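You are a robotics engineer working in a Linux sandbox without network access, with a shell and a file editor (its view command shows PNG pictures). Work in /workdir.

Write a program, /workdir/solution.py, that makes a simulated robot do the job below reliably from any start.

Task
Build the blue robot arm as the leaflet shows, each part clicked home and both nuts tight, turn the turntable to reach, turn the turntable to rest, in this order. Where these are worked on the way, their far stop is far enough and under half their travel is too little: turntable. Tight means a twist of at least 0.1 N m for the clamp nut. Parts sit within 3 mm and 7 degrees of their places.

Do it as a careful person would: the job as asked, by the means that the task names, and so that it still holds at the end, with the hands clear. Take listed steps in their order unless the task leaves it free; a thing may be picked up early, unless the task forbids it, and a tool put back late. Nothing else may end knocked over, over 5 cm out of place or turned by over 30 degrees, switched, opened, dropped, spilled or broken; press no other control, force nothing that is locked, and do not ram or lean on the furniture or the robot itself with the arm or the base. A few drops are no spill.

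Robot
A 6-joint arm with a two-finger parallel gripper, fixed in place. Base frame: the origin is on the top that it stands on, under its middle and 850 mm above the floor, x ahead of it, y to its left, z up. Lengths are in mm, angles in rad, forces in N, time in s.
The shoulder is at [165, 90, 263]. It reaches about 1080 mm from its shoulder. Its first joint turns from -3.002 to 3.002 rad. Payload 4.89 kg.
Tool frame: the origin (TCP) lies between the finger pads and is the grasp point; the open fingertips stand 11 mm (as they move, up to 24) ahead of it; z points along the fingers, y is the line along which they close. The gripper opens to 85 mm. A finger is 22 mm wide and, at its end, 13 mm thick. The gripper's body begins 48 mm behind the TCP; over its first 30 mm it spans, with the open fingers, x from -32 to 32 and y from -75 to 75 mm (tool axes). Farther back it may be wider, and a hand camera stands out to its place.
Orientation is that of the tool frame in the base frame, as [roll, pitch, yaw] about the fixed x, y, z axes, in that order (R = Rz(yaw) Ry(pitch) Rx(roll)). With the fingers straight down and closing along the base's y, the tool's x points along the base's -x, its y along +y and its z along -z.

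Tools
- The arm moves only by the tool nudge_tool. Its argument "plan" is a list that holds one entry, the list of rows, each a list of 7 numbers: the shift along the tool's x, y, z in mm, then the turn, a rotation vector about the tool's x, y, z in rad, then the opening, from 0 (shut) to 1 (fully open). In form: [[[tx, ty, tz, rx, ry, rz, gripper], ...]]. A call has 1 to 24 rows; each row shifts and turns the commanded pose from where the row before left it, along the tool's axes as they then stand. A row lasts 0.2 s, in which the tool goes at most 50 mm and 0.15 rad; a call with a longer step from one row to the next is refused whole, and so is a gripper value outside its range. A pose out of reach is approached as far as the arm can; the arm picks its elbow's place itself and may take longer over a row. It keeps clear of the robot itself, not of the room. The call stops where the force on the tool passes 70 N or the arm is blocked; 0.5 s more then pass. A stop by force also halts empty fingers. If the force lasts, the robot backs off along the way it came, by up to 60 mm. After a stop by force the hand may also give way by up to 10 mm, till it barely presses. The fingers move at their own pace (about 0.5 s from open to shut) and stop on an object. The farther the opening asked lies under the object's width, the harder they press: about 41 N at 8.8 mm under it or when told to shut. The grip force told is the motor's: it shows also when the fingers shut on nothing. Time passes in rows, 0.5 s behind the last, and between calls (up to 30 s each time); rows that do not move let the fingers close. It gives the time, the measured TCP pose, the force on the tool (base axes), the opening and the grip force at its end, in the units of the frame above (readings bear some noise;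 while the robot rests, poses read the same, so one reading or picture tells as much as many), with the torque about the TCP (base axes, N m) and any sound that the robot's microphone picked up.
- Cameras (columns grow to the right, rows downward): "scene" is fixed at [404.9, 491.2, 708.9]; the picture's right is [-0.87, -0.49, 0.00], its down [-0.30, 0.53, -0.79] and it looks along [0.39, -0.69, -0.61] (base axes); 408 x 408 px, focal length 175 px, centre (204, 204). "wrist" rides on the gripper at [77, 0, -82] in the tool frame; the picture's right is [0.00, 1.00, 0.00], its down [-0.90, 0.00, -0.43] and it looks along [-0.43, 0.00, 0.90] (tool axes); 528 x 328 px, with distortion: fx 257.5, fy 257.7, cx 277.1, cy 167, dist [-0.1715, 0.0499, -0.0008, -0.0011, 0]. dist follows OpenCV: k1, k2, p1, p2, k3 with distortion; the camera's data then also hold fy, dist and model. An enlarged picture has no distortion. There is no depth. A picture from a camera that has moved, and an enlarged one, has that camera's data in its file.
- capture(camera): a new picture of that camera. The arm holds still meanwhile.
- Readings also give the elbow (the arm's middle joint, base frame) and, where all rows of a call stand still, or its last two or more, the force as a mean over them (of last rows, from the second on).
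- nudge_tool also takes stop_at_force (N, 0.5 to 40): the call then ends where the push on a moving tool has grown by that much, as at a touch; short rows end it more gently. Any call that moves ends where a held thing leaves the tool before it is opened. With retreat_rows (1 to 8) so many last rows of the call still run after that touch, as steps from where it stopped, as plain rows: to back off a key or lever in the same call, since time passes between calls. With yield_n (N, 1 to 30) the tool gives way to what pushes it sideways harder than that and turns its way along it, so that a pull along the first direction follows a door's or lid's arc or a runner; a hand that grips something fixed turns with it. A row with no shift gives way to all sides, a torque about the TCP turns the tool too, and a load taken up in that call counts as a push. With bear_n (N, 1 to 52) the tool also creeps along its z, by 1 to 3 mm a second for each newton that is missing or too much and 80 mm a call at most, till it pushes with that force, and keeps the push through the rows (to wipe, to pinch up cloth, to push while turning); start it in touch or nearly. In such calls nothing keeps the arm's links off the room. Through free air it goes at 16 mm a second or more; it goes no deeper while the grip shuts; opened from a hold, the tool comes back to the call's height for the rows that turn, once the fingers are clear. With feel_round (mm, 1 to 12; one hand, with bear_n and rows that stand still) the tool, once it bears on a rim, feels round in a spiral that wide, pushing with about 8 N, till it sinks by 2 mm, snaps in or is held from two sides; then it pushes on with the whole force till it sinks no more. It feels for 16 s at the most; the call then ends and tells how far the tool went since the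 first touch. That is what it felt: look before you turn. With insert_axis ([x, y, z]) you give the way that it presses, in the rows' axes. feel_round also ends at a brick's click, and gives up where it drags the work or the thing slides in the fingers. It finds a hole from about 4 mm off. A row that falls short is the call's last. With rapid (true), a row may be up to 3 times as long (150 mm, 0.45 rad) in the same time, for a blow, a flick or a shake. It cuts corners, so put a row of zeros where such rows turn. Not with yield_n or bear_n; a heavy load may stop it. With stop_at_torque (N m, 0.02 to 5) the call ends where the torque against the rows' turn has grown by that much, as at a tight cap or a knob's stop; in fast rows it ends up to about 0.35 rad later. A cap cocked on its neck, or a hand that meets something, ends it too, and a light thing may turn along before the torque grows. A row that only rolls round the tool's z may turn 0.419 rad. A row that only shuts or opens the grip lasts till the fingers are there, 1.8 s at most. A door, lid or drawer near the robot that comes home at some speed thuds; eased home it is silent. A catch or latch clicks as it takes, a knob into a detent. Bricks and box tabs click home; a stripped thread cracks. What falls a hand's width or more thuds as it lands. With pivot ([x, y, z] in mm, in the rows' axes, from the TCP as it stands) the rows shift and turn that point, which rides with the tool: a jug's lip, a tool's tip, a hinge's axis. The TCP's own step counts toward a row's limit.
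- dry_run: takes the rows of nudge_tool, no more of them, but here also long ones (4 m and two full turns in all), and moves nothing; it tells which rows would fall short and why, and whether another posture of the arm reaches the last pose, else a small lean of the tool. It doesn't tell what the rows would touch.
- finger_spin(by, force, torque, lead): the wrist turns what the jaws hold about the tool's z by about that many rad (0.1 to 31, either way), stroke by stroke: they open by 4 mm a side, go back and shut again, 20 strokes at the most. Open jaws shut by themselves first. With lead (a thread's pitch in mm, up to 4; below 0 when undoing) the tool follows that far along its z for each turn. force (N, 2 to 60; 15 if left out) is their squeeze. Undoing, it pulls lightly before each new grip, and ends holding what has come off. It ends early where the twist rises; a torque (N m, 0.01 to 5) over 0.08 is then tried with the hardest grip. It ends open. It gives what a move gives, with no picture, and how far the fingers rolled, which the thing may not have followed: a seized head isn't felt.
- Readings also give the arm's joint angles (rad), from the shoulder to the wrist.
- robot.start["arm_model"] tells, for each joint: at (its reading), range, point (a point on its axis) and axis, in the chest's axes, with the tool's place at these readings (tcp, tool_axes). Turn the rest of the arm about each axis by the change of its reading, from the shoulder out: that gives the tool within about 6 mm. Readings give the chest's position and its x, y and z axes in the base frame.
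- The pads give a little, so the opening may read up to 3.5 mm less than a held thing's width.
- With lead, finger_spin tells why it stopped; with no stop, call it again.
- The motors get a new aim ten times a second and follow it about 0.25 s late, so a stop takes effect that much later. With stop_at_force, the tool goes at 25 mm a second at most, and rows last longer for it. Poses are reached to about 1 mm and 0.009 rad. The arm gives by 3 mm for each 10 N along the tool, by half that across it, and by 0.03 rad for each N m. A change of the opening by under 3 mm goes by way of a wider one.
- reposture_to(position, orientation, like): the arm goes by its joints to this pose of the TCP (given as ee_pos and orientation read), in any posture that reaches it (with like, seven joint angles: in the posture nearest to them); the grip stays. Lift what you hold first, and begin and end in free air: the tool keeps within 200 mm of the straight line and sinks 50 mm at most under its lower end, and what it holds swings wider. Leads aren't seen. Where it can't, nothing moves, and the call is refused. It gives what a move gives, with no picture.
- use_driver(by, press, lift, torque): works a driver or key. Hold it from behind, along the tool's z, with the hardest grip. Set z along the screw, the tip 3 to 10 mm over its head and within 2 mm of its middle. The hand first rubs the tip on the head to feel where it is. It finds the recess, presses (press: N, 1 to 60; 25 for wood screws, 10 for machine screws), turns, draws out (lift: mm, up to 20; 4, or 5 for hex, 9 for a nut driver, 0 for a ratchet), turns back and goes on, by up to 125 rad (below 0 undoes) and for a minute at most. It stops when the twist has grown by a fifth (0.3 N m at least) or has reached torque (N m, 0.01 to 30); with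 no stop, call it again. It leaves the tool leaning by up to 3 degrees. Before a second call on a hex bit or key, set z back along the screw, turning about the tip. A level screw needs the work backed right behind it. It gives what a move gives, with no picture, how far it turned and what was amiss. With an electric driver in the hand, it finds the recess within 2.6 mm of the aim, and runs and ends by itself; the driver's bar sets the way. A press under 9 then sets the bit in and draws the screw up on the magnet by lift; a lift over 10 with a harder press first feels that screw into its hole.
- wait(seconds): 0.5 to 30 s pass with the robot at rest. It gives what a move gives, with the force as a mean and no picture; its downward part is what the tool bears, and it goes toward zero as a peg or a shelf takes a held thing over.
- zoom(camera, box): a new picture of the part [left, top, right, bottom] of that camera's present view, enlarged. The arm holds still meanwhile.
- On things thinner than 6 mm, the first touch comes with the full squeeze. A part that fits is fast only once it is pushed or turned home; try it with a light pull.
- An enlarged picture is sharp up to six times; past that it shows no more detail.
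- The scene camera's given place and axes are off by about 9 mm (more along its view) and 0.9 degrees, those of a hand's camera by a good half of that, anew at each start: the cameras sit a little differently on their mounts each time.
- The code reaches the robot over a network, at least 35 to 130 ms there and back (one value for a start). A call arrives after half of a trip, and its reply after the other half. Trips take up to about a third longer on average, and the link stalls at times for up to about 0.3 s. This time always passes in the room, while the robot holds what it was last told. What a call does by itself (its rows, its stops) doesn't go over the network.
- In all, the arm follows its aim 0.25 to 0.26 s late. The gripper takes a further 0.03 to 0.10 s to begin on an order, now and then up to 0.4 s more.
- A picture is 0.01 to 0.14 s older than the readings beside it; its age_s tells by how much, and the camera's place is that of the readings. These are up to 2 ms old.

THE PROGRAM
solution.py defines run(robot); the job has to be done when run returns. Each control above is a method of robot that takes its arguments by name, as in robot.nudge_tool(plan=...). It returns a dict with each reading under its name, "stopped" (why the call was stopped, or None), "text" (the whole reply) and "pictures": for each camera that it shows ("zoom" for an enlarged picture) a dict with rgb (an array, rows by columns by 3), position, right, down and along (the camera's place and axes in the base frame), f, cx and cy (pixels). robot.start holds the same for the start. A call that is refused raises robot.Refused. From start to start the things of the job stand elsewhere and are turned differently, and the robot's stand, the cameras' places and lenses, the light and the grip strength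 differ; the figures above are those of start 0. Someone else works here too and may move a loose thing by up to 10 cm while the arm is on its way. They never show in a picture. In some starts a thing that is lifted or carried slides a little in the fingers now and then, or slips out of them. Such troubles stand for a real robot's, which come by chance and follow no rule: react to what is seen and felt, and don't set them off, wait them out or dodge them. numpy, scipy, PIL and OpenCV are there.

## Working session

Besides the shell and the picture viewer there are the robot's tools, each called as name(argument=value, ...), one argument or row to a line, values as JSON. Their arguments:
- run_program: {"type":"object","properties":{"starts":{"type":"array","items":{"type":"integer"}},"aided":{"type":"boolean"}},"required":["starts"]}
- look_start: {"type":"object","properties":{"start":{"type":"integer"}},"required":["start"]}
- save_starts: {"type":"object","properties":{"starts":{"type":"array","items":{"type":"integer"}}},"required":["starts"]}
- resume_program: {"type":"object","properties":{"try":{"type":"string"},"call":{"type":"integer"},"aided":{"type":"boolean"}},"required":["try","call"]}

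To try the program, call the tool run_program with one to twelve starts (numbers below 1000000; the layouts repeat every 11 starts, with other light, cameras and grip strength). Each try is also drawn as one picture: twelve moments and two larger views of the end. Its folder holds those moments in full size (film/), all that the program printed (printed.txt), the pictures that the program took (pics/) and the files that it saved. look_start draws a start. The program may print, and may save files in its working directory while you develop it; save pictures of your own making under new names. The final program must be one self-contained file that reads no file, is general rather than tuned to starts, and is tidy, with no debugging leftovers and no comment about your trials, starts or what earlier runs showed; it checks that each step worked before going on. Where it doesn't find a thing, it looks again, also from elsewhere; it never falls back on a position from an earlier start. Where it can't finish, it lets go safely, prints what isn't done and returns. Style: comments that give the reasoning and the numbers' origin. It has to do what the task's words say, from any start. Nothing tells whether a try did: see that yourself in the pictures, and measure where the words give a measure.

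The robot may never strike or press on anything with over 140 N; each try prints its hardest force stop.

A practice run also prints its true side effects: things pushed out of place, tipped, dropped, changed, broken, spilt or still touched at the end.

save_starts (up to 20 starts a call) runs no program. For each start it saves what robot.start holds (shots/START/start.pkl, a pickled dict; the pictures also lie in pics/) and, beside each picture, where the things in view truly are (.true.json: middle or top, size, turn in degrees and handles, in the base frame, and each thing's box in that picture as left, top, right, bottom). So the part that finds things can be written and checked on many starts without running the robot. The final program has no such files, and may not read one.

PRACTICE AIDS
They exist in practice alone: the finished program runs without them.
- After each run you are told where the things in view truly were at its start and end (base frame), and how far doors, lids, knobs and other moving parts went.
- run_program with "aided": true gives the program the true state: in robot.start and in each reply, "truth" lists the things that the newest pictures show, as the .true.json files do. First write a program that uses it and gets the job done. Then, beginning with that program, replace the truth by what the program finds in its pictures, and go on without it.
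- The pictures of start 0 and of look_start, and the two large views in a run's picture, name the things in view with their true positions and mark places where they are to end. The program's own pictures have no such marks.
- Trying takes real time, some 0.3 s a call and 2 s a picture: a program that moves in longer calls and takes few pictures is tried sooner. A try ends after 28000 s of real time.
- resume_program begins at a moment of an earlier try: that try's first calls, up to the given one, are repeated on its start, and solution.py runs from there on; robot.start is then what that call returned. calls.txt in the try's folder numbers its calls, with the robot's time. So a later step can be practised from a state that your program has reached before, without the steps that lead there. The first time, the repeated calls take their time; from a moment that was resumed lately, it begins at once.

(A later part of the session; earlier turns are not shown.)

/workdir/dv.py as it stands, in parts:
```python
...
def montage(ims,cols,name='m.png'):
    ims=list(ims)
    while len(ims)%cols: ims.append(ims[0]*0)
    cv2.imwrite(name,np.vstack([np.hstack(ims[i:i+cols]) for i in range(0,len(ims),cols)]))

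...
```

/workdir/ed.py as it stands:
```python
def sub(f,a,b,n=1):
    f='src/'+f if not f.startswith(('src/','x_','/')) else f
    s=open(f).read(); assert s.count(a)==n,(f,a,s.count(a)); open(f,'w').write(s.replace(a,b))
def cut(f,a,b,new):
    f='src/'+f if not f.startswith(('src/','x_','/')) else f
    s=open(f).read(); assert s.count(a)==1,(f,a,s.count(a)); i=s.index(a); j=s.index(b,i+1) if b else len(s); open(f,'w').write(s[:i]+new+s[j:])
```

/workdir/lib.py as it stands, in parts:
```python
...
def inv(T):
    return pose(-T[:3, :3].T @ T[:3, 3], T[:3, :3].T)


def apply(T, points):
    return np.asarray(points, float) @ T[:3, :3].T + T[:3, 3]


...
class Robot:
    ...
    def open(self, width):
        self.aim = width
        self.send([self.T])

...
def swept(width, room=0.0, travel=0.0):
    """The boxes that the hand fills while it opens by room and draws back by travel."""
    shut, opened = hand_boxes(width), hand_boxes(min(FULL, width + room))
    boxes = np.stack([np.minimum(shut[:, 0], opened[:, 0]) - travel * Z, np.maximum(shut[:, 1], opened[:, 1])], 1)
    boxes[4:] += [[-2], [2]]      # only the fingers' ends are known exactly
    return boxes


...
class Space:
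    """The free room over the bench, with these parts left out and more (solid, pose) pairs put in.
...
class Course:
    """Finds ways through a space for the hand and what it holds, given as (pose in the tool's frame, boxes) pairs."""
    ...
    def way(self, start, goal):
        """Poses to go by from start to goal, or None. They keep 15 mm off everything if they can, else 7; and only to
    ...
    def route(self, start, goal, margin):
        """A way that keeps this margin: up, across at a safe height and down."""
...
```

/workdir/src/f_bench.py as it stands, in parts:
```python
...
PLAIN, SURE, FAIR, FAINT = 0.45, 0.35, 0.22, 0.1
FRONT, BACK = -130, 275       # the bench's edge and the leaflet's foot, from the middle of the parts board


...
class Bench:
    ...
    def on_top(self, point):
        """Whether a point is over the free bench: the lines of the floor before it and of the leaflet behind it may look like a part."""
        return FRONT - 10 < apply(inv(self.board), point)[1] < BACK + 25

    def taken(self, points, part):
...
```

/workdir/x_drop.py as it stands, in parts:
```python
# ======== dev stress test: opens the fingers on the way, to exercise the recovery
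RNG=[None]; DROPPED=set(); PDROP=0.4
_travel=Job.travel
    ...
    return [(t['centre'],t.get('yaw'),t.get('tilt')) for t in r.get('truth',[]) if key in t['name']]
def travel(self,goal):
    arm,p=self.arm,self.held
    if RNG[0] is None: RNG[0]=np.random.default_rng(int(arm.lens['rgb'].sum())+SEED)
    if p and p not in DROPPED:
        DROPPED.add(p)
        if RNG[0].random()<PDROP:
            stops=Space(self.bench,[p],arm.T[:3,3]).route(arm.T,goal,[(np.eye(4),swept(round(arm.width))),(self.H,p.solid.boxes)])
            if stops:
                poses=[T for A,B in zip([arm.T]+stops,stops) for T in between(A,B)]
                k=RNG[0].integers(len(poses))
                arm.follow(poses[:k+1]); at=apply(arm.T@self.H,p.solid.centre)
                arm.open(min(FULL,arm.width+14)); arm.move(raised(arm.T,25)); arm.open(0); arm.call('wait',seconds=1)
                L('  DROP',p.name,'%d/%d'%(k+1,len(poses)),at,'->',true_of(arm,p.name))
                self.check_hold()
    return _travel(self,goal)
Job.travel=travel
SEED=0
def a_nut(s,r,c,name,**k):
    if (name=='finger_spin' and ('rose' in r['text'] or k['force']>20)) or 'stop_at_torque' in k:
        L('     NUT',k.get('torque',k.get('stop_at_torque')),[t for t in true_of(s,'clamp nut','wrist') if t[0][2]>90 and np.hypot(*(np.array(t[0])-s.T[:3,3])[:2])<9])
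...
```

View /workdir/m.png

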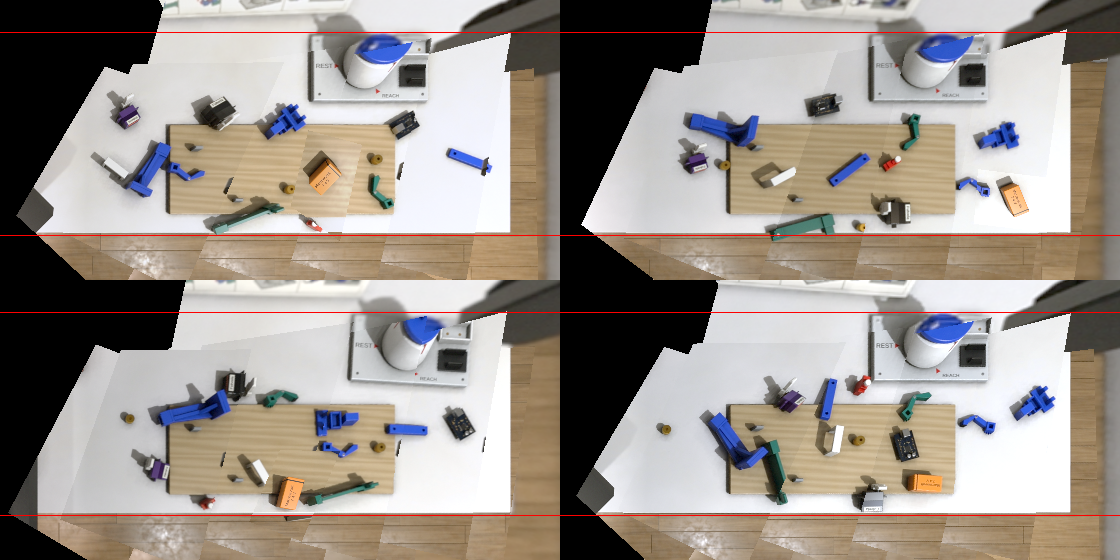

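```bash
cd /workdir; python - <<'E'
from ed import *
sub('f_bench.py','''FRONT, BACK = -130, 275       # the bench's edge and the leaflet's foot, from the middle of the parts board
''','''RIGHT, FRONT, BACK = 460, -127, 310       # the bench's edges and the leaflet's foot, from the middle of the parts board
''')
sub('f_bench.py','''        """Whether a point is over the free bench: the lines of the floor before it and of the leaflet behind it may look like a part."""
        return FRONT - 10 < apply(inv(self.board), point)[1] < BACK + 25
''','''        """Whether a point is over the free bench: the lines of the floor and of the leaflet may look like a part."""
        x, y, _ = apply(inv(self.board), point)
        return x < RIGHT + 10 and FRONT - 10 < y < BACK - 10
''')
sub('x_drop.py','def travel(self,goal):','def travel(self,goal,opening=None):')
sub('x_drop.py','Space(self.bench,[p],arm.T[:3,3]).route(arm.T,goal,[(np.eye(4),swept(round(arm.width))),(self.H,p.solid.boxes)])','Course(Space(self.bench,[p],arm.T[:3,3]),[(np.eye(4),swept(round(arm.width))),(self.H,p.solid.boxes)]).way(arm.T,goal)')
sub('x_drop.py','return _travel(self,goal)','return _travel(self,goal,opening)')
cut('x_drop.py','def a_nut',None,'')
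sub('x_drop.py','SEED=0','SEED=3')
sub('x_drop.py','PDROP=0.4','PDROP=0.3')
E
./mk.sh x_log.py; python -c "import solution"
```

```text
(no output)
```

run_program(
  starts=[58,59,60,61,62,63,64,65,66,67,68],
)

```text
start 58: the program ran to its end; ended at 1502 s after 790 calls; force stops 0; side effects: none; picture: runs/032_start58/film.png
truly, at the start (base frame, mm): robot arm base middle [771.0, -481.0, 31.0], turned -45.0 degrees; clamp bar middle [552.0, -410.0, 11.0], turned 29.0 degrees; control board middle [595.0, -583.0, 18.0], turned 61.0 degrees; battery pack middle [567.0, -658.0, 19.0], turned 131.0 degrees; shoulder servo middle [476.0, -607.0, 25.0], turned 137.0 degrees; clamp nut middle [533.0, -507.0, 15.0], turned 121.0 degrees; upper arm middle [352.0, -327.0, 25.0], turned -2.0 degrees; elbow servo middle [490.0, -346.0, 24.0], turned 173.0 degrees; servo clip middle [494.0, -472.0, 21.0], turned 35.0 degrees; forearm middle [372.0, -434.0, 28.0], turned 62.0 degrees; claw plate middle [835.0, -706.0, 11.0], turned 170.0 degrees; claw servo middle [614.0, -436.0, 15.0], turned -63.0 degrees; claw finger middle [735.0, -653.0, 6.0], turned -55.0 degrees; claw finger middle [664.0, -537.0, 14.0], turned 177.0 degrees; turntable middle [762.0, -467.0, 68.0], turned to 0.0 degrees (shut 0.0, open 120.0); battery pack middle [374.0, -33.0, 46.0], turned -45.0 degrees
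truly, at the end (base frame, mm): robot arm base middle [771.0, -480.0, 31.0], turned -45.0 degrees; clamp bar middle [772.0, -457.0, 93.0], turned -45.0 degrees; control board middle [814.0, -554.0, 26.0], turned -45.0 degrees; battery pack middle [852.0, -515.0, 21.0], turned -45.0 degrees; shoulder servo middle [761.0, -467.0, 88.0], turned -45.0 degrees; clamp nut middle [747.0, -433.0, 104.0], turned 108.0 degrees; clamp nut middle [795.0, -481.0, 104.0], turned -45.0 degrees; upper arm middle [741.0, -459.0, 145.0], turned -45.0 degrees; elbow servo middle [735.0, -461.0, 209.0], turned -45.0 degrees; servo clip middle [745.0, -451.0, 199.0], turned 135.0 degrees; forearm middle [682.0, -432.0, 228.0], turned -45.0 degrees; claw plate middle [628.0, -377.0, 242.0], turned -45.0 degrees; claw servo middle [628.0, -377.0, 251.0], turned -45.0 degrees; claw finger middle [603.0, -328.0, 242.0], turned -45.0 degrees; claw finger middle [579.0, -352.0, 242.0], turned -45.0 degrees; turntable middle [762.0, -466.0, 68.0], turned to 0.0 degrees (shut 0.0, open 120.0)
truly, parts that move: turntable turns from 0 (shut) to 120 (open) degrees: 0 at the start, 0 to 120 on the way, 0 at the end; boards drawer slides from 0 (shut) to 118 (open) mm: 0 at the start, 0 to 0 on the way, 0 at the end; sweep button slides from 0 (shut) to 3 (open) mm: -0 at the start, -0 to -0 on the way, -0 at the end
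control board: it no longer lies where it did
The arm is built, and was turned to REACH and back to REST.

start 59: the program ran to its end; ended at 1410 s after 750 calls; force stops 0; side effects: none; picture: runs/032_start59/film.png
truly, at the start (base frame, mm): robot arm base middle [885.0, 205.0, 31.0], turned 0.0 degrees; clamp bar middle [719.0, 1.0, 12.0], turned -143.0 degrees; control board middle [674.0, 128.0, 10.0], turned 13.0 degrees; battery pack middle [1052.0, -49.0, 11.0], turned -68.0 degrees; shoulder servo middle [811.0, -84.0, 27.0], turned -88.0 degrees; clamp nut middle [474.0, 12.0, 7.0], turned 162.0 degrees; clamp nut middle [748.0, -110.0, 7.0], turned -57.0 degrees; upper arm middle [459.0, 78.0, 23.0], turned 79.0 degrees; elbow servo middle [418.0, 21.0, 18.0], turned -163.0 degrees; servo clip middle [568.0, -16.0, 21.0], turned -152.0 degrees; forearm middle [632.0, -118.0, 7.0], turned -165.0 degrees; claw plate middle [1022.0, 65.0, 11.0], turned -161.0 degrees; claw servo middle [803.0, 9.0, 23.0], turned 121.0 degrees; claw finger middle [974.0, -27.0, 6.0], turned -7.0 degrees; claw finger middle [848.0, 71.0, 14.0], turned 73.0 degrees; turntable middle [869.0, 208.0, 68.0], turned to 0.0 degrees (shut 0.0, open 120.0)
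truly, at the end (base frame, mm): robot arm base middle [884.0, 206.0, 31.0], turned 0.0 degrees; clamp bar middle [868.0, 222.0, 93.0], turned 179.0 degrees; control board middle [967.0, 184.0, 26.0], turned 0.0 degrees; battery pack middle [966.0, 238.0, 22.0], turned 0.0 degrees; shoulder servo middle [868.0, 207.0, 88.0], turned 0.0 degrees; clamp nut middle [834.0, 222.0, 104.0], turned 146.0 degrees; clamp nut middle [902.0, 222.0, 104.0], turned -21.0 degrees; upper arm middle [848.0, 199.0, 145.0], turned -1.0 degrees; elbow servo middle [846.0, 193.0, 209.0], turned 0.0 degrees; servo clip middle [846.0, 208.0, 199.0], turned 0.0 degrees; forearm middle [788.0, 177.0, 228.0], turned -1.0 degrees; claw plate middle [711.0, 178.0, 242.0], turned -1.0 degrees; claw servo middle [711.0, 178.0, 251.0], turned -1.0 degrees; claw finger middle [659.0, 195.0, 242.0], turned 0.0 degrees; claw finger middle [659.0, 161.0, 242.0], turned 0.0 degrees; turntable middle [868.0, 209.0, 68.0], turned to 0.0 degrees (shut 0.0, open 120.0)
truly, parts that move: turntable turns from 0 (shut) to 120 (open) degrees: 0 at the start, 0 to 120 on the way, 0 at the end
The arm is built, and was turned to REACH and back to REST.

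start 60: the program ran to its end; ended at 1433 s after 750 calls; force stops 0; side effects: none; picture: runs/032_start60/film.png
truly, at the start (base frame, mm): robot arm base middle [885.0, 205.0, 31.0], turned 0.0 degrees; clamp bar middle [1030.0, 37.0, 4.0], turned 98.0 degrees; control board middle [896.0, 52.0, 18.0], turned 88.0 degrees; battery pack middle [927.0, -17.0, 19.0], turned 38.0 degrees; shoulder servo middle [574.0, 106.0, 25.0], turned 32.0 degrees; clamp nut middle [482.0, 123.0, 7.0], turned 177.0 degrees; upper arm middle [670.0, 117.0, 23.0], turned -54.0 degrees; elbow servo middle [700.0, -16.0, 26.0], turned -65.0 degrees; servo clip middle [447.0, 41.0, 13.0], turned -170.0 degrees; forearm middle [697.0, -97.0, 20.0], turned 175.0 degrees; claw plate middle [793.0, 76.0, 19.0], turned 163.0 degrees; claw finger middle [525.0, -13.0, 14.0], turned -70.0 degrees; claw finger middle [805.0, -52.0, 14.0], turned 0.0 degrees; turntable middle [869.0, 208.0, 68.0], turned to 0.0 degrees (shut 0.0, open 120.0); robot arm leaflet middle [657.0, 402.0, 133.0], turned 0.0 degrees; plywood parts board middle [710.0, 5.0, 12.0], turned 0.0 degrees
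truly, at the end (base frame, mm): robot arm base middle [884.0, 205.0, 31.0], turned 0.0 degrees; clamp bar middle [869.0, 222.0, 93.0], turned 180.0 degrees; control board middle [967.0, 183.0, 26.0], turned 0.0 degrees; battery pack middle [966.0, 237.0, 22.0], turned 0.0 degrees; shoulder servo middle [868.0, 207.0, 88.0], turned -1.0 degrees; clamp nut middle [902.0, 221.0, 104.0], turned -61.0 degrees; clamp nut middle [834.0, 221.0, 104.0], turned -170.0 degrees; upper arm middle [848.0, 199.0, 145.0], turned 0.0 degrees; elbow servo middle [846.0, 193.0, 209.0], turned 0.0 degrees; servo clip middle [846.0, 208.0, 199.0], turned -1.0 degrees; forearm middle [788.0, 176.0, 228.0], turned -1.0 degrees; claw plate middle [711.0, 178.0, 242.0], turned -1.0 degrees; claw servo middle [711.0, 178.0, 251.0], turned -1.0 degrees; claw finger middle [659.0, 196.0, 242.0], turned -1.0 degrees; claw finger middle [658.0, 161.0, 242.0], turned 0.0 degrees; turntable middle [868.0, 209.0, 68.0], turned to 0.0 degrees (shut 0.0, open 120.0)
truly, parts that move: turntable turns from 0 (shut) to 120 (open) degrees: 0 at the start, 0 to 120 on the way, 0 at the end
control board: as it is held now, the fingers would be in the way
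clamp bar: the fingers shut to 0 mm on it, not to 16
The arm is built, and was turned to REACH and back to REST.

start 61: the program ran to its end; ended at 1461 s after 805 calls; force stops 0; side effects: none; picture: runs/032_start61/film.png
truly, at the start (base frame, mm): robot arm base middle [959.0, 208.0, 31.0], turned -2.0 degrees; clamp bar middle [486.0, 129.0, 4.0], turned -40.0 degrees; control board middle [908.0, 88.0, 18.0], turned -145.0 degrees; battery pack middle [899.0, -88.0, 18.0], turned -49.0 degrees; shoulder servo middle [594.0, 83.0, 27.0], turned -51.0 degrees; clamp nut middle [516.0, 24.0, 15.0], turned 14.0 degrees; clamp nut middle [947.0, 29.0, 7.0], turned 97.0 degrees; upper arm middle [714.0, -48.0, 27.0], turned -24.0 degrees; elbow servo middle [437.0, 13.0, 18.0], turned 30.0 degrees; servo clip middle [410.0, -50.0, 13.0], turned 177.0 degrees; forearm middle [628.0, -50.0, 28.0], turned 176.0 degrees; claw plate middle [812.0, 52.0, 19.0], turned 90.0 degrees; claw servo middle [694.0, -102.0, 15.0], turned 50.0 degrees; claw finger middle [922.0, -21.0, 14.0], turned 7.0 degrees; claw finger middle [805.0, -52.0, 14.0], turned 0.0 degrees; turntable middle [943.0, 212.0, 68.0], turned to 0.0 degrees (shut 0.0, open 120.0)
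truly, at the end (base frame, mm): robot arm base middle [917.0, 200.0, 31.0], turned -2.0 degrees; clamp bar middle [901.0, 217.0, 93.0], turned -2.0 degrees; control board middle [999.0, 175.0, 26.0], turned -2.0 degrees; battery pack middle [1000.0, 229.0, 22.0], turned -2.0 degrees; shoulder servo middle [901.0, 202.0, 88.0], turned -2.0 degrees; clamp nut middle [867.0, 218.0, 104.0], turned -70.0 degrees; clamp nut middle [935.0, 215.0, 104.0], turned 96.0 degrees; upper arm middle [880.0, 194.0, 145.0], turned -2.0 degrees; elbow servo middle [878.0, 189.0, 209.0], turned -2.0 degrees; servo clip middle [879.0, 203.0, 199.0], turned -3.0 degrees; forearm middle [819.0, 174.0, 228.0], turned -3.0 degrees; claw plate middle [743.0, 179.0, 242.0], turned -3.0 degrees; claw servo middle [742.0, 179.0, 251.0], turned -3.0 degrees; claw finger middle [692.0, 199.0, 242.0], turned -3.0 degrees; claw finger middle [690.0, 165.0, 242.0], turned -3.0 degrees; turntable middle [901.0, 204.0, 68.0], turned to 0.0 degrees (shut 0.0, open 120.0)
truly, parts that move: turntable turns from 0 (shut) to 120 (open) degrees: 0 at the start, 0 to 120 on the way, 0 at the end
upper arm: as it is held now, the fingers would be in the way
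claw plate: it slipped out of the fingers
claw plate: it slipped out of the fingers
claw plate: the arm stopped on its way: stopped in row 1: the held thing left the tool; the commanded pose is now the measured one
The arm is built, and was turned to REACH and back to REST.

start 62: the program ran to its end; ended at 1313 s after 641 calls; force stops 0; side effects: none; picture: runs/032_start62/film.png
truly, at the start (base frame, mm): robot arm base middle [867.0, 200.0, 31.0], turned -3.0 degrees; clamp bar middle [858.0, 41.0, 9.0], turned -179.0 degrees; control board middle [965.0, 53.0, 10.0], turned 121.0 degrees; battery pack middle [619.0, -89.0, 18.0], turned 79.0 degrees; shoulder servo middle [519.0, 128.0, 19.0], turned 85.0 degrees; clamp nut middle [308.0, 65.0, 7.0], turned 26.0 degrees; upper arm middle [421.0, 69.0, 27.0], turned 110.0 degrees; elbow servo middle [358.0, -35.0, 18.0], turned -103.0 degrees; servo clip middle [555.0, -46.0, 21.0], turned 121.0 degrees; forearm middle [719.0, -85.0, 28.0], turned -164.0 degrees; claw plate middle [712.0, 56.0, 19.0], turned 3.0 degrees; claw servo middle [459.0, -100.0, 15.0], turned -61.0 degrees; claw finger middle [722.0, 0.0, 14.0], turned 179.0 degrees; claw finger middle [604.0, 105.0, 10.0], turned -167.0 degrees; turntable middle [851.0, 204.0, 68.0], turned to 0.0 degrees (shut 0.0, open 120.0); robot arm leaflet middle [562.0, 409.0, 133.0], turned -1.0 degrees
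truly, at the end (base frame, mm): robot arm base middle [866.0, 200.0, 31.0], turned -3.0 degrees; clamp bar middle [851.0, 217.0, 93.0], turned 176.0 degrees; control board middle [948.0, 174.0, 26.0], turned -3.0 degrees; battery pack middle [950.0, 227.0, 22.0], turned -3.0 degrees; shoulder servo middle [850.0, 203.0, 88.0], turned -3.0 degrees; clamp nut middle [817.0, 219.0, 104.0], turned 162.0 degrees; upper arm middle [830.0, 196.0, 145.0], turned -4.0 degrees; elbow servo middle [828.0, 190.0, 209.0], turned -3.0 degrees; servo clip middle [829.0, 205.0, 199.0], turned 177.0 degrees; forearm middle [719.0, -85.0, 28.0], turned -164.0 degrees; claw plate middle [712.0, 56.0, 19.0], turned 3.0 degrees; claw servo middle [459.0, -100.0, 15.0], turned -61.0 degrees; claw finger middle [722.0, 0.0, 14.0], turned 179.0 degrees; claw finger middle [604.0, 106.0, 10.0], turned -167.0 degrees; turntable middle [850.0, 204.0, 68.0], turned to 0.0 degrees (shut 0.0, open 120.0); plywood parts board middle [610.0, 5.0, 12.0], turned 0.0 degrees
truly, parts that move: turntable turns from 0 (shut) to 120 (open) degrees: 0 at the start, 0 to 0.4 on the way, 0 at the end; wire drawer slides from 0 (shut) to 118 (open) mm: 0 at the start, 0 to 0 on the way, 0 at the end; fifth-lowest-row far-right drawer slides from 0 (shut) to 118 (open) mm: 4 at the start, 4 to 4 on the way, 4 at the end; servo horn turns from -92 (shut) to 92 (open) degrees: -0 at the start, -0 to -0 on the way, -0 at the end; servo tester switch turns from -12 (shut) to 12 (open) degrees: -12 at the start, -12 to -12 on the way, -12 at the end
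shoulder servo: it no longer lies where it did
Giving up the forearm was not found
Not done: the forearm is not in; the claw plate is not in; the claw servo is not in; the green claw finger is not in; the blue claw finger is not in; the turntable was not turned to REACH; the turntable was not turned back to REST.

start 63: the program ran to its end; ended at 1387 s after 697 calls; force stops 0; side effects: none; picture: runs/032_start63/film.png
truly, at the start (base frame, mm): robot arm base middle [885.0, 205.0, 31.0], turned 0.0 degrees; clamp bar middle [562.0, -51.0, 12.0], turned -64.0 degrees; control board middle [877.0, 53.0, 18.0], turned 63.0 degrees; battery pack middle [962.0, 33.0, 15.0], turned 16.0 degrees; shoulder servo middle [575.0, 131.0, 19.0], turned 166.0 degrees; clamp nut middle [726.0, 52.0, 15.0], turned 46.0 degrees; upper arm middle [685.0, 97.0, 27.0], turned -71.0 degrees; elbow servo middle [460.0, 131.0, 18.0], turned 163.0 degrees; servo clip middle [876.0, -69.0, 17.0], turned -112.0 degrees; forearm middle [429.0, -34.0, 20.0], turned -138.0 degrees; claw plate middle [1075.0, 20.0, 11.0], turned 25.0 degrees; claw servo middle [796.0, 93.0, 23.0], turned 43.0 degrees; claw finger middle [713.0, -58.0, 14.0], turned 0.0 degrees; claw finger middle [822.0, -67.0, 14.0], turned -114.0 degrees; turntable middle [869.0, 208.0, 68.0], turned to 0.0 degrees (shut 0.0, open 120.0); plywood parts board middle [710.0, 5.0, 12.0], turned 0.0 degrees
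truly, at the end (base frame, mm): robot arm base middle [884.0, 206.0, 31.0], turned 0.0 degrees; clamp bar middle [868.0, 221.0, 93.0], turned 0.0 degrees; control board middle [968.0, 184.0, 26.0], turned 0.0 degrees; battery pack middle [966.0, 238.0, 22.0], turned -1.0 degrees; shoulder servo middle [868.0, 207.0, 88.0], turned 0.0 degrees; clamp nut middle [834.0, 221.0, 104.0], turned 23.0 degrees; clamp nut middle [902.0, 222.0, 104.0], turned 112.0 degrees; upper arm middle [848.0, 199.0, 145.0], turned 0.0 degrees; elbow servo middle [846.0, 193.0, 209.0], turned 0.0 degrees; servo clip middle [846.0, 208.0, 199.0], turned -1.0 degrees; forearm middle [788.0, 176.0, 228.0], turned 0.0 degrees; claw plate middle [711.0, 176.0, 242.0], turned 0.0 degrees; claw servo middle [711.0, 176.0, 251.0], turned -1.0 degrees; claw finger middle [659.0, 193.0, 242.0], turned 0.0 degrees; claw finger middle [659.0, 160.0, 242.0], turned -1.0 degrees; turntable middle [868.0, 209.0, 68.0], turned to 0.0 degrees (shut 0.0, open 120.0)
truly, parts that move: turntable turns from 0 (shut) to 120 (open) degrees: 0 at the start, 0 to 120 on the way, 0 at the end; servo angle dial turns from -90 (shut) to 90 (open) degrees: -0 at the start, -0 to -0 on the way, -0 at the end
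The arm is built, and was turned to REACH and back to REST.

start 64: the program ran to its end; ended at 1368 s after 711 calls; force stops 0; side effects: none; picture: runs/032_start64/film.png
truly, at the start (base frame, mm): robot arm base middle [885.0, 205.0, 31.0], turned 0.0 degrees; clamp bar middle [703.0, 108.0, 10.0], turned 70.0 degrees; control board middle [1037.0, 71.0, 10.0], turned 175.0 degrees; battery pack middle [889.0, -93.0, 17.0], turned 43.0 degrees; shoulder servo middle [500.0, -73.0, 27.0], turned 164.0 degrees; clamp nut middle [463.0, 123.0, 7.0], turned 25.0 degrees; clamp nut middle [411.0, -20.0, 7.0], turned 136.0 degrees; upper arm middle [444.0, 58.0, 23.0], turned -119.0 degrees; elbow servo middle [601.0, -9.0, 26.0], turned -5.0 degrees; servo clip middle [758.0, -104.0, 13.0], turned -172.0 degrees; forearm middle [596.0, -109.0, 10.0], turned 152.0 degrees; claw plate middle [863.0, 44.0, 19.0], turned 88.0 degrees; claw servo middle [816.0, 112.0, 15.0], turned 81.0 degrees; claw finger middle [756.0, -3.0, 14.0], turned 4.0 degrees; claw finger middle [994.0, -52.0, 6.0], turned 140.0 degrees; turntable middle [869.0, 208.0, 68.0], turned to 0.0 degrees (shut 0.0, open 120.0)
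truly, at the end (base frame, mm): robot arm base middle [884.0, 205.0, 31.0], turned 0.0 degrees; clamp bar middle [868.0, 221.0, 93.0], turned 0.0 degrees; control board middle [968.0, 183.0, 26.0], turned 0.0 degrees; battery pack middle [966.0, 237.0, 21.0], turned 0.0 degrees; shoulder servo middle [868.0, 207.0, 88.0], turned 0.0 degrees; clamp nut middle [834.0, 221.0, 104.0], turned 9.0 degrees; clamp nut middle [902.0, 221.0, 104.0], turned 132.0 degrees; upper arm middle [848.0, 198.0, 145.0], turned 0.0 degrees; elbow servo middle [846.0, 193.0, 209.0], turned 0.0 degrees; servo clip middle [846.0, 207.0, 199.0], turned 0.0 degrees; forearm middle [788.0, 174.0, 228.0], turned 1.0 degrees; claw plate middle [711.0, 174.0, 242.0], turned 0.0 degrees; claw servo middle [711.0, 174.0, 251.0], turned 1.0 degrees; claw finger middle [659.0, 191.0, 242.0], turned 0.0 degrees; claw finger middle [659.0, 157.0, 242.0], turned 0.0 degrees; turntable middle [868.0, 208.0, 68.0], turned to 0.0 degrees (shut 0.0, open 120.0)
truly, parts that move: turntable turns from 0 (shut) to 120 (open) degrees: 0 at the start, 0 to 120 on the way, 0 at the end
The arm is built, and was turned to REACH and back to REST.

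start 65: the program ran to its end; ended at 1865 s after 956 calls; force stops 0; side effects: none; picture: runs/032_start65/film.png
truly, at the start (base frame, mm): robot arm base middle [885.0, 205.0, 31.0], turned 0.0 degrees; clamp bar middle [415.0, 101.0, 4.0], turned 61.0 degrees; control board middle [896.0, 52.0, 18.0], turned 88.0 degrees; battery pack middle [909.0, -60.0, 19.0], turned -65.0 degrees; shoulder servo middle [515.0, 112.0, 23.0], turned 102.0 degrees; clamp nut middle [618.0, 29.0, 15.0], turned 132.0 degrees; clamp nut middle [466.0, -59.0, 8.0], turned -84.0 degrees; upper arm middle [521.0, -11.0, 27.0], turned -45.0 degrees; elbow servo middle [419.0, -20.0, 18.0], turned -21.0 degrees; servo clip middle [723.0, 127.0, 13.0], turned 21.0 degrees; forearm middle [726.0, -52.0, 28.0], turned 55.0 degrees; claw plate middle [820.0, -14.0, 19.0], turned -100.0 degrees; claw servo middle [645.0, 125.0, 15.0], turned 156.0 degrees; claw finger middle [805.0, 105.0, 10.0], turned 177.0 degrees; turntable middle [869.0, 208.0, 68.0], turned to 0.0 degrees (shut 0.0, open 120.0)
truly, at the end (base frame, mm): robot arm base middle [882.0, 205.0, 31.0], turned 0.0 degrees; clamp bar middle [866.0, 220.0, 93.0], turned -180.0 degrees; control board middle [965.0, 184.0, 26.0], turned 0.0 degrees; battery pack middle [964.0, 238.0, 21.0], turned 1.0 degrees; shoulder servo middle [866.0, 206.0, 88.0], turned 0.0 degrees; clamp nut middle [832.0, 221.0, 104.0], turned 111.0 degrees; clamp nut middle [900.0, 221.0, 104.0], turned -100.0 degrees; upper arm middle [846.0, 198.0, 145.0], turned 0.0 degrees; elbow servo middle [844.0, 192.0, 209.0], turned 0.0 degrees; servo clip middle [844.0, 207.0, 199.0], turned 180.0 degrees; forearm middle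 [786.0, 175.0, 228.0], turned 0.0 degrees; claw plate middle [709.0, 176.0, 242.0], turned -1.0 degrees; claw servo middle [709.0, 176.0, 251.0], turned 0.0 degrees; claw finger middle [657.0, 193.0, 242.0], turned 0.0 degrees; claw finger middle [657.0, 159.0, 242.0], turned -1.0 degrees; turntable middle [866.0, 208.0, 68.0], turned to 0.0 degrees (shut 0.0, open 120.0)
truly, parts that move: turntable turns from 0 (shut) to 120 (open) degrees: 0 at the start, 0 to 120 on the way, 0 at the end; fifth-lowest-row far-right drawer slides from 0 (shut) to 118 (open) mm: 4 at the start, 4 to 4 on the way, 4 at the end; servo tester switch turns from -12 (shut) to 12 (open) degrees: -12 at the start, -12 to -12 on the way, -12 at the end
clamp bar: it slipped out of the fingers
clamp bar: it did not go into its seat
forearm: as it is held now, the fingers would be in the way
The arm is built, and was turned to REACH and back to REST.

start 66: the program ran to its end; ended at 1323 s after 687 calls; force stops 0; side effects: none; picture: runs/032_start66/film.png
truly, at the start (base frame, mm): robot arm base middle [885.0, 205.0, 31.0], turned 0.0 degrees; clamp bar middle [700.0, 71.0, 12.0], turned -3.0 degrees; control board middle [996.0, 20.0, 10.0], turned -62.0 degrees; battery pack middle [919.0, -79.0, 19.0], turned 81.0 degrees; shoulder servo middle [604.0, 106.0, 24.0], turned -144.0 degrees; clamp nut middle [541.0, 5.0, 15.0], turned 59.0 degrees; upper arm middle [486.0, 73.0, 25.0], turned 153.0 degrees; elbow servo middle [601.0, -9.0, 26.0], turned -5.0 degrees; servo clip middle [467.0, -48.0, 17.0], turned 9.0 degrees; forearm middle [661.0, -100.0, 20.0], turned 179.0 degrees; claw plate middle [812.0, 56.0, 19.0], turned 3.0 degrees;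 claw servo middle [707.0, 113.0, 15.0], turned -156.0 degrees; claw finger middle [809.0, -78.0, 14.0], turned 131.0 degrees; claw finger middle [744.0, -17.0, 14.0], turned -4.0 degrees; turntable middle [869.0, 208.0, 68.0], turned to 0.0 degrees (shut 0.0, open 120.0); sweep button middle [292.0, 187.0, 33.0], slid to -0.0 (shut 0.0, open 3.0)
truly, at the end (base frame, mm): robot arm base middle [884.0, 205.0, 31.0], turned 0.0 degrees; clamp bar middle [868.0, 222.0, 93.0], turned 0.0 degrees; control board middle [967.0, 184.0, 26.0], turned 0.0 degrees; battery pack middle [966.0, 238.0, 22.0], turned -1.0 degrees; shoulder servo middle [868.0, 207.0, 88.0], turned 0.0 degrees; clamp nut middle [834.0, 221.0, 104.0], turned -156.0 degrees; clamp nut middle [902.0, 221.0, 104.0], turned 55.0 degrees; upper arm middle [848.0, 198.0, 145.0], turned 0.0 degrees; elbow servo middle [846.0, 193.0, 209.0], turned 0.0 degrees; servo clip middle [846.0, 207.0, 199.0], turned 180.0 degrees; forearm middle [788.0, 176.0, 228.0], turned -1.0 degrees; claw plate middle [711.0, 177.0, 242.0], turned -1.0 degrees; claw servo middle [711.0, 177.0, 251.0], turned -1.0 degrees; claw finger middle [659.0, 195.0, 242.0], turned -1.0 degrees; claw finger middle [659.0, 160.0, 242.0], turned -1.0 degrees; turntable middle [868.0, 208.0, 68.0], turned to 0.0 degrees (shut 0.0, open 120.0)
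truly, parts that move: turntable turns from 0 (shut) to 120 (open) degrees: 0 at the start, 0 to 120 on the way, 0 at the end; sweep button slides from 0 (shut) to 3 (open) mm: -0 at the start, -0 to -0 on the way, -0 at the end
The arm is built, and was turned to REACH and back to REST.

start 67: the program ran to its end; ended at 1391 s after 738 calls; force stops 0; side effects: none; picture: runs/032_start67/film.png
truly, at the start (base frame, mm): robot arm base middle [771.0, -481.0, 31.0], turned -45.0 degrees; clamp bar middle [785.0, -751.0, 4.0], turned -66.0 degrees; control board middle [737.0, -610.0, 10.0], turned 165.0 degrees; battery pack middle [565.0, -559.0, 19.0], turned 1.0 degrees; shoulder servo middle [486.0, -331.0, 24.0], turned -15.0 degrees; clamp nut middle [645.0, -617.0, 15.0], turned 176.0 degrees; clamp nut middle [482.0, -534.0, 15.0], turned 172.0 degrees; upper arm middle [317.0, -308.0, 19.0], turned -70.0 degrees; elbow servo middle [363.0, -204.0, 18.0], turned 167.0 degrees; servo clip middle [268.0, -263.0, 13.0], turned -83.0 degrees; forearm middle [380.0, -513.0, 26.0], turned 157.0 degrees; claw plate middle [563.0, -437.0, 19.0], turned 170.0 degrees; claw servo middle [472.0, -622.0, 15.0], turned -166.0 degrees; claw finger middle [359.0, -365.0, 14.0], turned 122.0 degrees; claw finger middle [605.0, -666.0, 14.0], turned -110.0 degrees; turntable middle [762.0, -467.0, 68.0], turned to 0.0 degrees (shut 0.0, open 120.0)
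truly, at the end (base frame, mm): robot arm base middle [771.0, -480.0, 31.0], turned -45.0 degrees; clamp bar middle [772.0, -458.0, 93.0], turned -45.0 degrees; control board middle [814.0, -554.0, 26.0], turned -45.0 degrees; battery pack middle [851.0, -515.0, 21.0], turned -46.0 degrees; shoulder servo middle [760.0, -468.0, 88.0], turned -45.0 degrees; clamp nut middle [747.0, -434.0, 104.0], turned 160.0 degrees; clamp nut middle [795.0, -482.0, 104.0], turned 166.0 degrees; upper arm middle [740.0, -460.0, 145.0], turned -45.0 degrees; elbow servo middle [735.0, -462.0, 209.0], turned -45.0 degrees; servo clip middle [745.0, -452.0, 199.0], turned -45.0 degrees; forearm middle [682.0, -433.0, 228.0], turned -46.0 degrees; claw plate middle [628.0, -378.0, 242.0], turned -45.0 degrees; claw servo middle [628.0, -378.0, 251.0], turned -46.0 degrees; claw finger middle [604.0, -329.0, 242.0], turned -46.0 degrees; claw finger middle [579.0, -353.0, 242.0], turned -46.0 degrees; turntable middle [762.0, -467.0, 68.0], turned to 0.0 degrees (shut 0.0, open 120.0)
truly, parts that move: turntable turns from 0 (shut) to 120 (open) degrees: 0 at the start, 0 to 120 on the way, 0 at the end
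left clamp nut: it no longer lies where it did
The arm is built, and was turned to REACH and back to REST.

start 68: the program ran to its end; ended at 1287 s after 678 calls; force stops 0; side effects: none; picture: runs/032_start68/film.png
truly, at the start (base frame, mm): robot arm base middle [885.0, 205.0, 31.0], turned 0.0 degrees; clamp bar middle [447.0, -101.0, 4.0], turned -5.0 degrees; control board middle [914.0, 78.0, 18.0], turned -80.0 degrees; battery pack middle [861.0, -67.0, 19.0], turned 19.0 degrees; shoulder servo middle [426.0, 126.0, 19.0], turned 71.0 degrees; clamp nut middle [934.0, -23.0, 15.0], turned 81.0 degrees; clamp nut middle [592.0, -109.0, 7.0], turned -123.0 degrees; upper arm middle [521.0, 110.0, 23.0], turned 91.0 degrees; elbow servo middle [584.0, 62.0, 26.0], turned -168.0 degrees; servo clip middle [666.0, 127.0, 13.0], turned -2.0 degrees; forearm middle [505.0, -35.0, 28.0], turned -30.0 degrees; claw plate middle [830.0, 70.0, 19.0], turned 148.0 degrees; claw servo middle [683.0, 40.0, 23.0], turned 179.0 degrees; claw finger middle [696.0, -15.0, 14.0], turned 24.0 degrees; claw finger middle [735.0, 118.0, 11.0], turned 83.0 degrees; turntable middle [869.0, 208.0, 68.0], turned to 0.0 degrees (shut 0.0, open 120.0)
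truly, at the end (base frame, mm): robot arm base middle [884.0, 205.0, 31.0], turned 0.0 degrees; clamp bar middle [868.0, 221.0, 93.0], turned 0.0 degrees; control board middle [967.0, 184.0, 26.0], turned 0.0 degrees; battery pack middle [966.0, 238.0, 22.0], turned 0.0 degrees; shoulder servo middle [868.0, 207.0, 88.0], turned -1.0 degrees; clamp nut middle [834.0, 221.0, 104.0], turned 139.0 degrees; clamp nut middle [902.0, 221.0, 104.0], turned -71.0 degrees; upper arm middle [848.0, 199.0, 145.0], turned -1.0 degrees; elbow servo middle [846.0, 193.0, 209.0], turned 0.0 degrees; servo clip middle [846.0, 208.0, 199.0], turned 0.0 degrees; forearm middle [788.0, 177.0, 228.0], turned -1.0 degrees; claw plate middle [711.0, 179.0, 242.0], turned -1.0 degrees; claw servo middle [711.0, 179.0, 251.0], turned -1.0 degrees; claw finger middle [659.0, 197.0, 242.0], turned -1.0 degrees; claw finger middle [659.0, 163.0, 242.0], turned -1.0 degrees; turntable middle [868.0, 209.0, 68.0], turned to 0.0 degrees (shut 0.0, open 120.0)
truly, parts that move: turntable turns from 0 (shut) to 120 (open) degrees: 0 at the start, 0 to 120 on the way, 0 at the end
The arm is built, and was turned to REACH and back to REST.
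```

```bash
cd /workdir; sed -n 2p runs/032_start62/log.txt | cut -c1-400; awk '/== forearm/{f=1} f' runs/032_start62/log.txt | cut -c1-190 | head -30
```

```text
  73   search 9 {'battery p': 0.33, 'control b': 0.41, 'shoulder ': 0.4, 'clamp bar': 0.65, 'left clam': 0.62, 'right cla': 0.58, 'upper arm': 0.48, 'elbow ser': 0.43, 'servo cli': 0.61, 'forearm': 0.29, 'claw plat': 0.47, 'claw serv': 0.37, 'green cla': 0.41, 'blue claw': 0.5}
 996 == forearm  rt 1944 cpu 251
1007   examine 0.27 [671.1 -98.9   7.7][   0.5   -0.  -163.8] moved 0.2 0.01 ['o45', 'o46']
1007   search 2 {'forearm': 0.26}
1025   search 2 {'forearm': 0.28}
1049   examine 0.27 [671.  -98.9   7.9][   0.5   -0.1 -163.7] moved 0.1 0.01 ['o47', 'o48']
1049   search 2 {'forearm': 0.27}
1086   search 9 {'forearm': 0.0}
1183   search 23 {'forearm': 0.0}
1281   search 23 {'forearm': 0.0}
1281 GIVING UP Traceback (most recent call last):
  File "solution.py", line 2469, in run
    try: job.do()
         ~~~~~~^^
  File "solution.py", line 2384, in do
    self.build()
    ~~~~~~~~~~^^
  File "solution.py", line 2336, in build
    self.handle(part, straight)
    ~~~~~~~~~~~^^^^^^^^^^^^^^^^
  File "solution.py", line 2420, in g
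    r=f(self,*a,**k)
  File "solution.py", line 2254, in handle
    views = self.locate(part)
  File "solution.py", line 2005, in locate
    raise Stuck(f"the {part.name} was not found")
<run_path>.Stuck: the forearm was not found

1313 END rt 2645 cpu 587
```

```bash
cd /workdir; python - <<'E'
from dv import *
montage([cv2.resize(cv2.imread('runs/032_start62/o%03d.jpg'%n),None,fx=1.3,fy=1.3) for n in (45,46)],2)
E
cat > t46.py <<'E'
import glob,re,collections,numpy as np
# examine supports of parts that were then taken
S=collections.defaultdict(list)
for f in glob.glob('runs/0[23]*_start*/log.txt'):
    if int(f[5:8])<28: continue
    cur=None;last=None
    for l in open(f):
        if '==' in l: cur=l.split('==')[1].split('  ')[0].replace('ASIDE','').split(' rt')[0].strip()
        if ' examine ' in l: last=float(l.split()[2])
        if ' holds ' in l and last: S[cur].append(last); last=None
for k,v in S.items(): print(k,len(v),np.sort(v)[:6],np.median(v))
E
python t46.py
```

```text
battery pack 56 [0.33 0.34 0.34 0.34 0.34 0.36] 0.42
control board 49 [0.33 0.34 0.35 0.35 0.36 0.37] 0.42
shoulder servo 38 [0.34 0.36 0.45 0.45 0.46 0.47] 0.515
clamp bar 46 [0.58 0.58 0.61 0.62 0.64 0.65] 0.72
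left clamp nut 43 [0.45 0.51 0.52 0.52 0.54 0.54] 0.6
right clamp nut 60 [0.48 0.49 0.51 0.53 0.53 0.54] 0.595
blue claw finger 44 [0.45 0.46 0.47 0.5  0.52 0.52] 0.585
upper arm 54 [0.42 0.46 0.47 0.47 0.48 0.48] 0.515
elbow servo 39 [0.42 0.45 0.46 0.47 0.48 0.48] 0.53
servo clip 40 [0.57 0.58 0.58 0.59 0.59 0.6 ] 0.6799999999999999
forearm 44 [0.28 0.32 0.33 0.34 0.34 0.34] 0.41
claw plate 45 [0.48 0.51 0.54 0.54 0.55 0.55] 0.6
claw servo 39 [0.52 0.57 0.57 0.61 0.61 0.61] 0.64
green claw finger 46 [0.35 0.36 0.36 0.37 0.37 0.37] 0.45999999999999996
```

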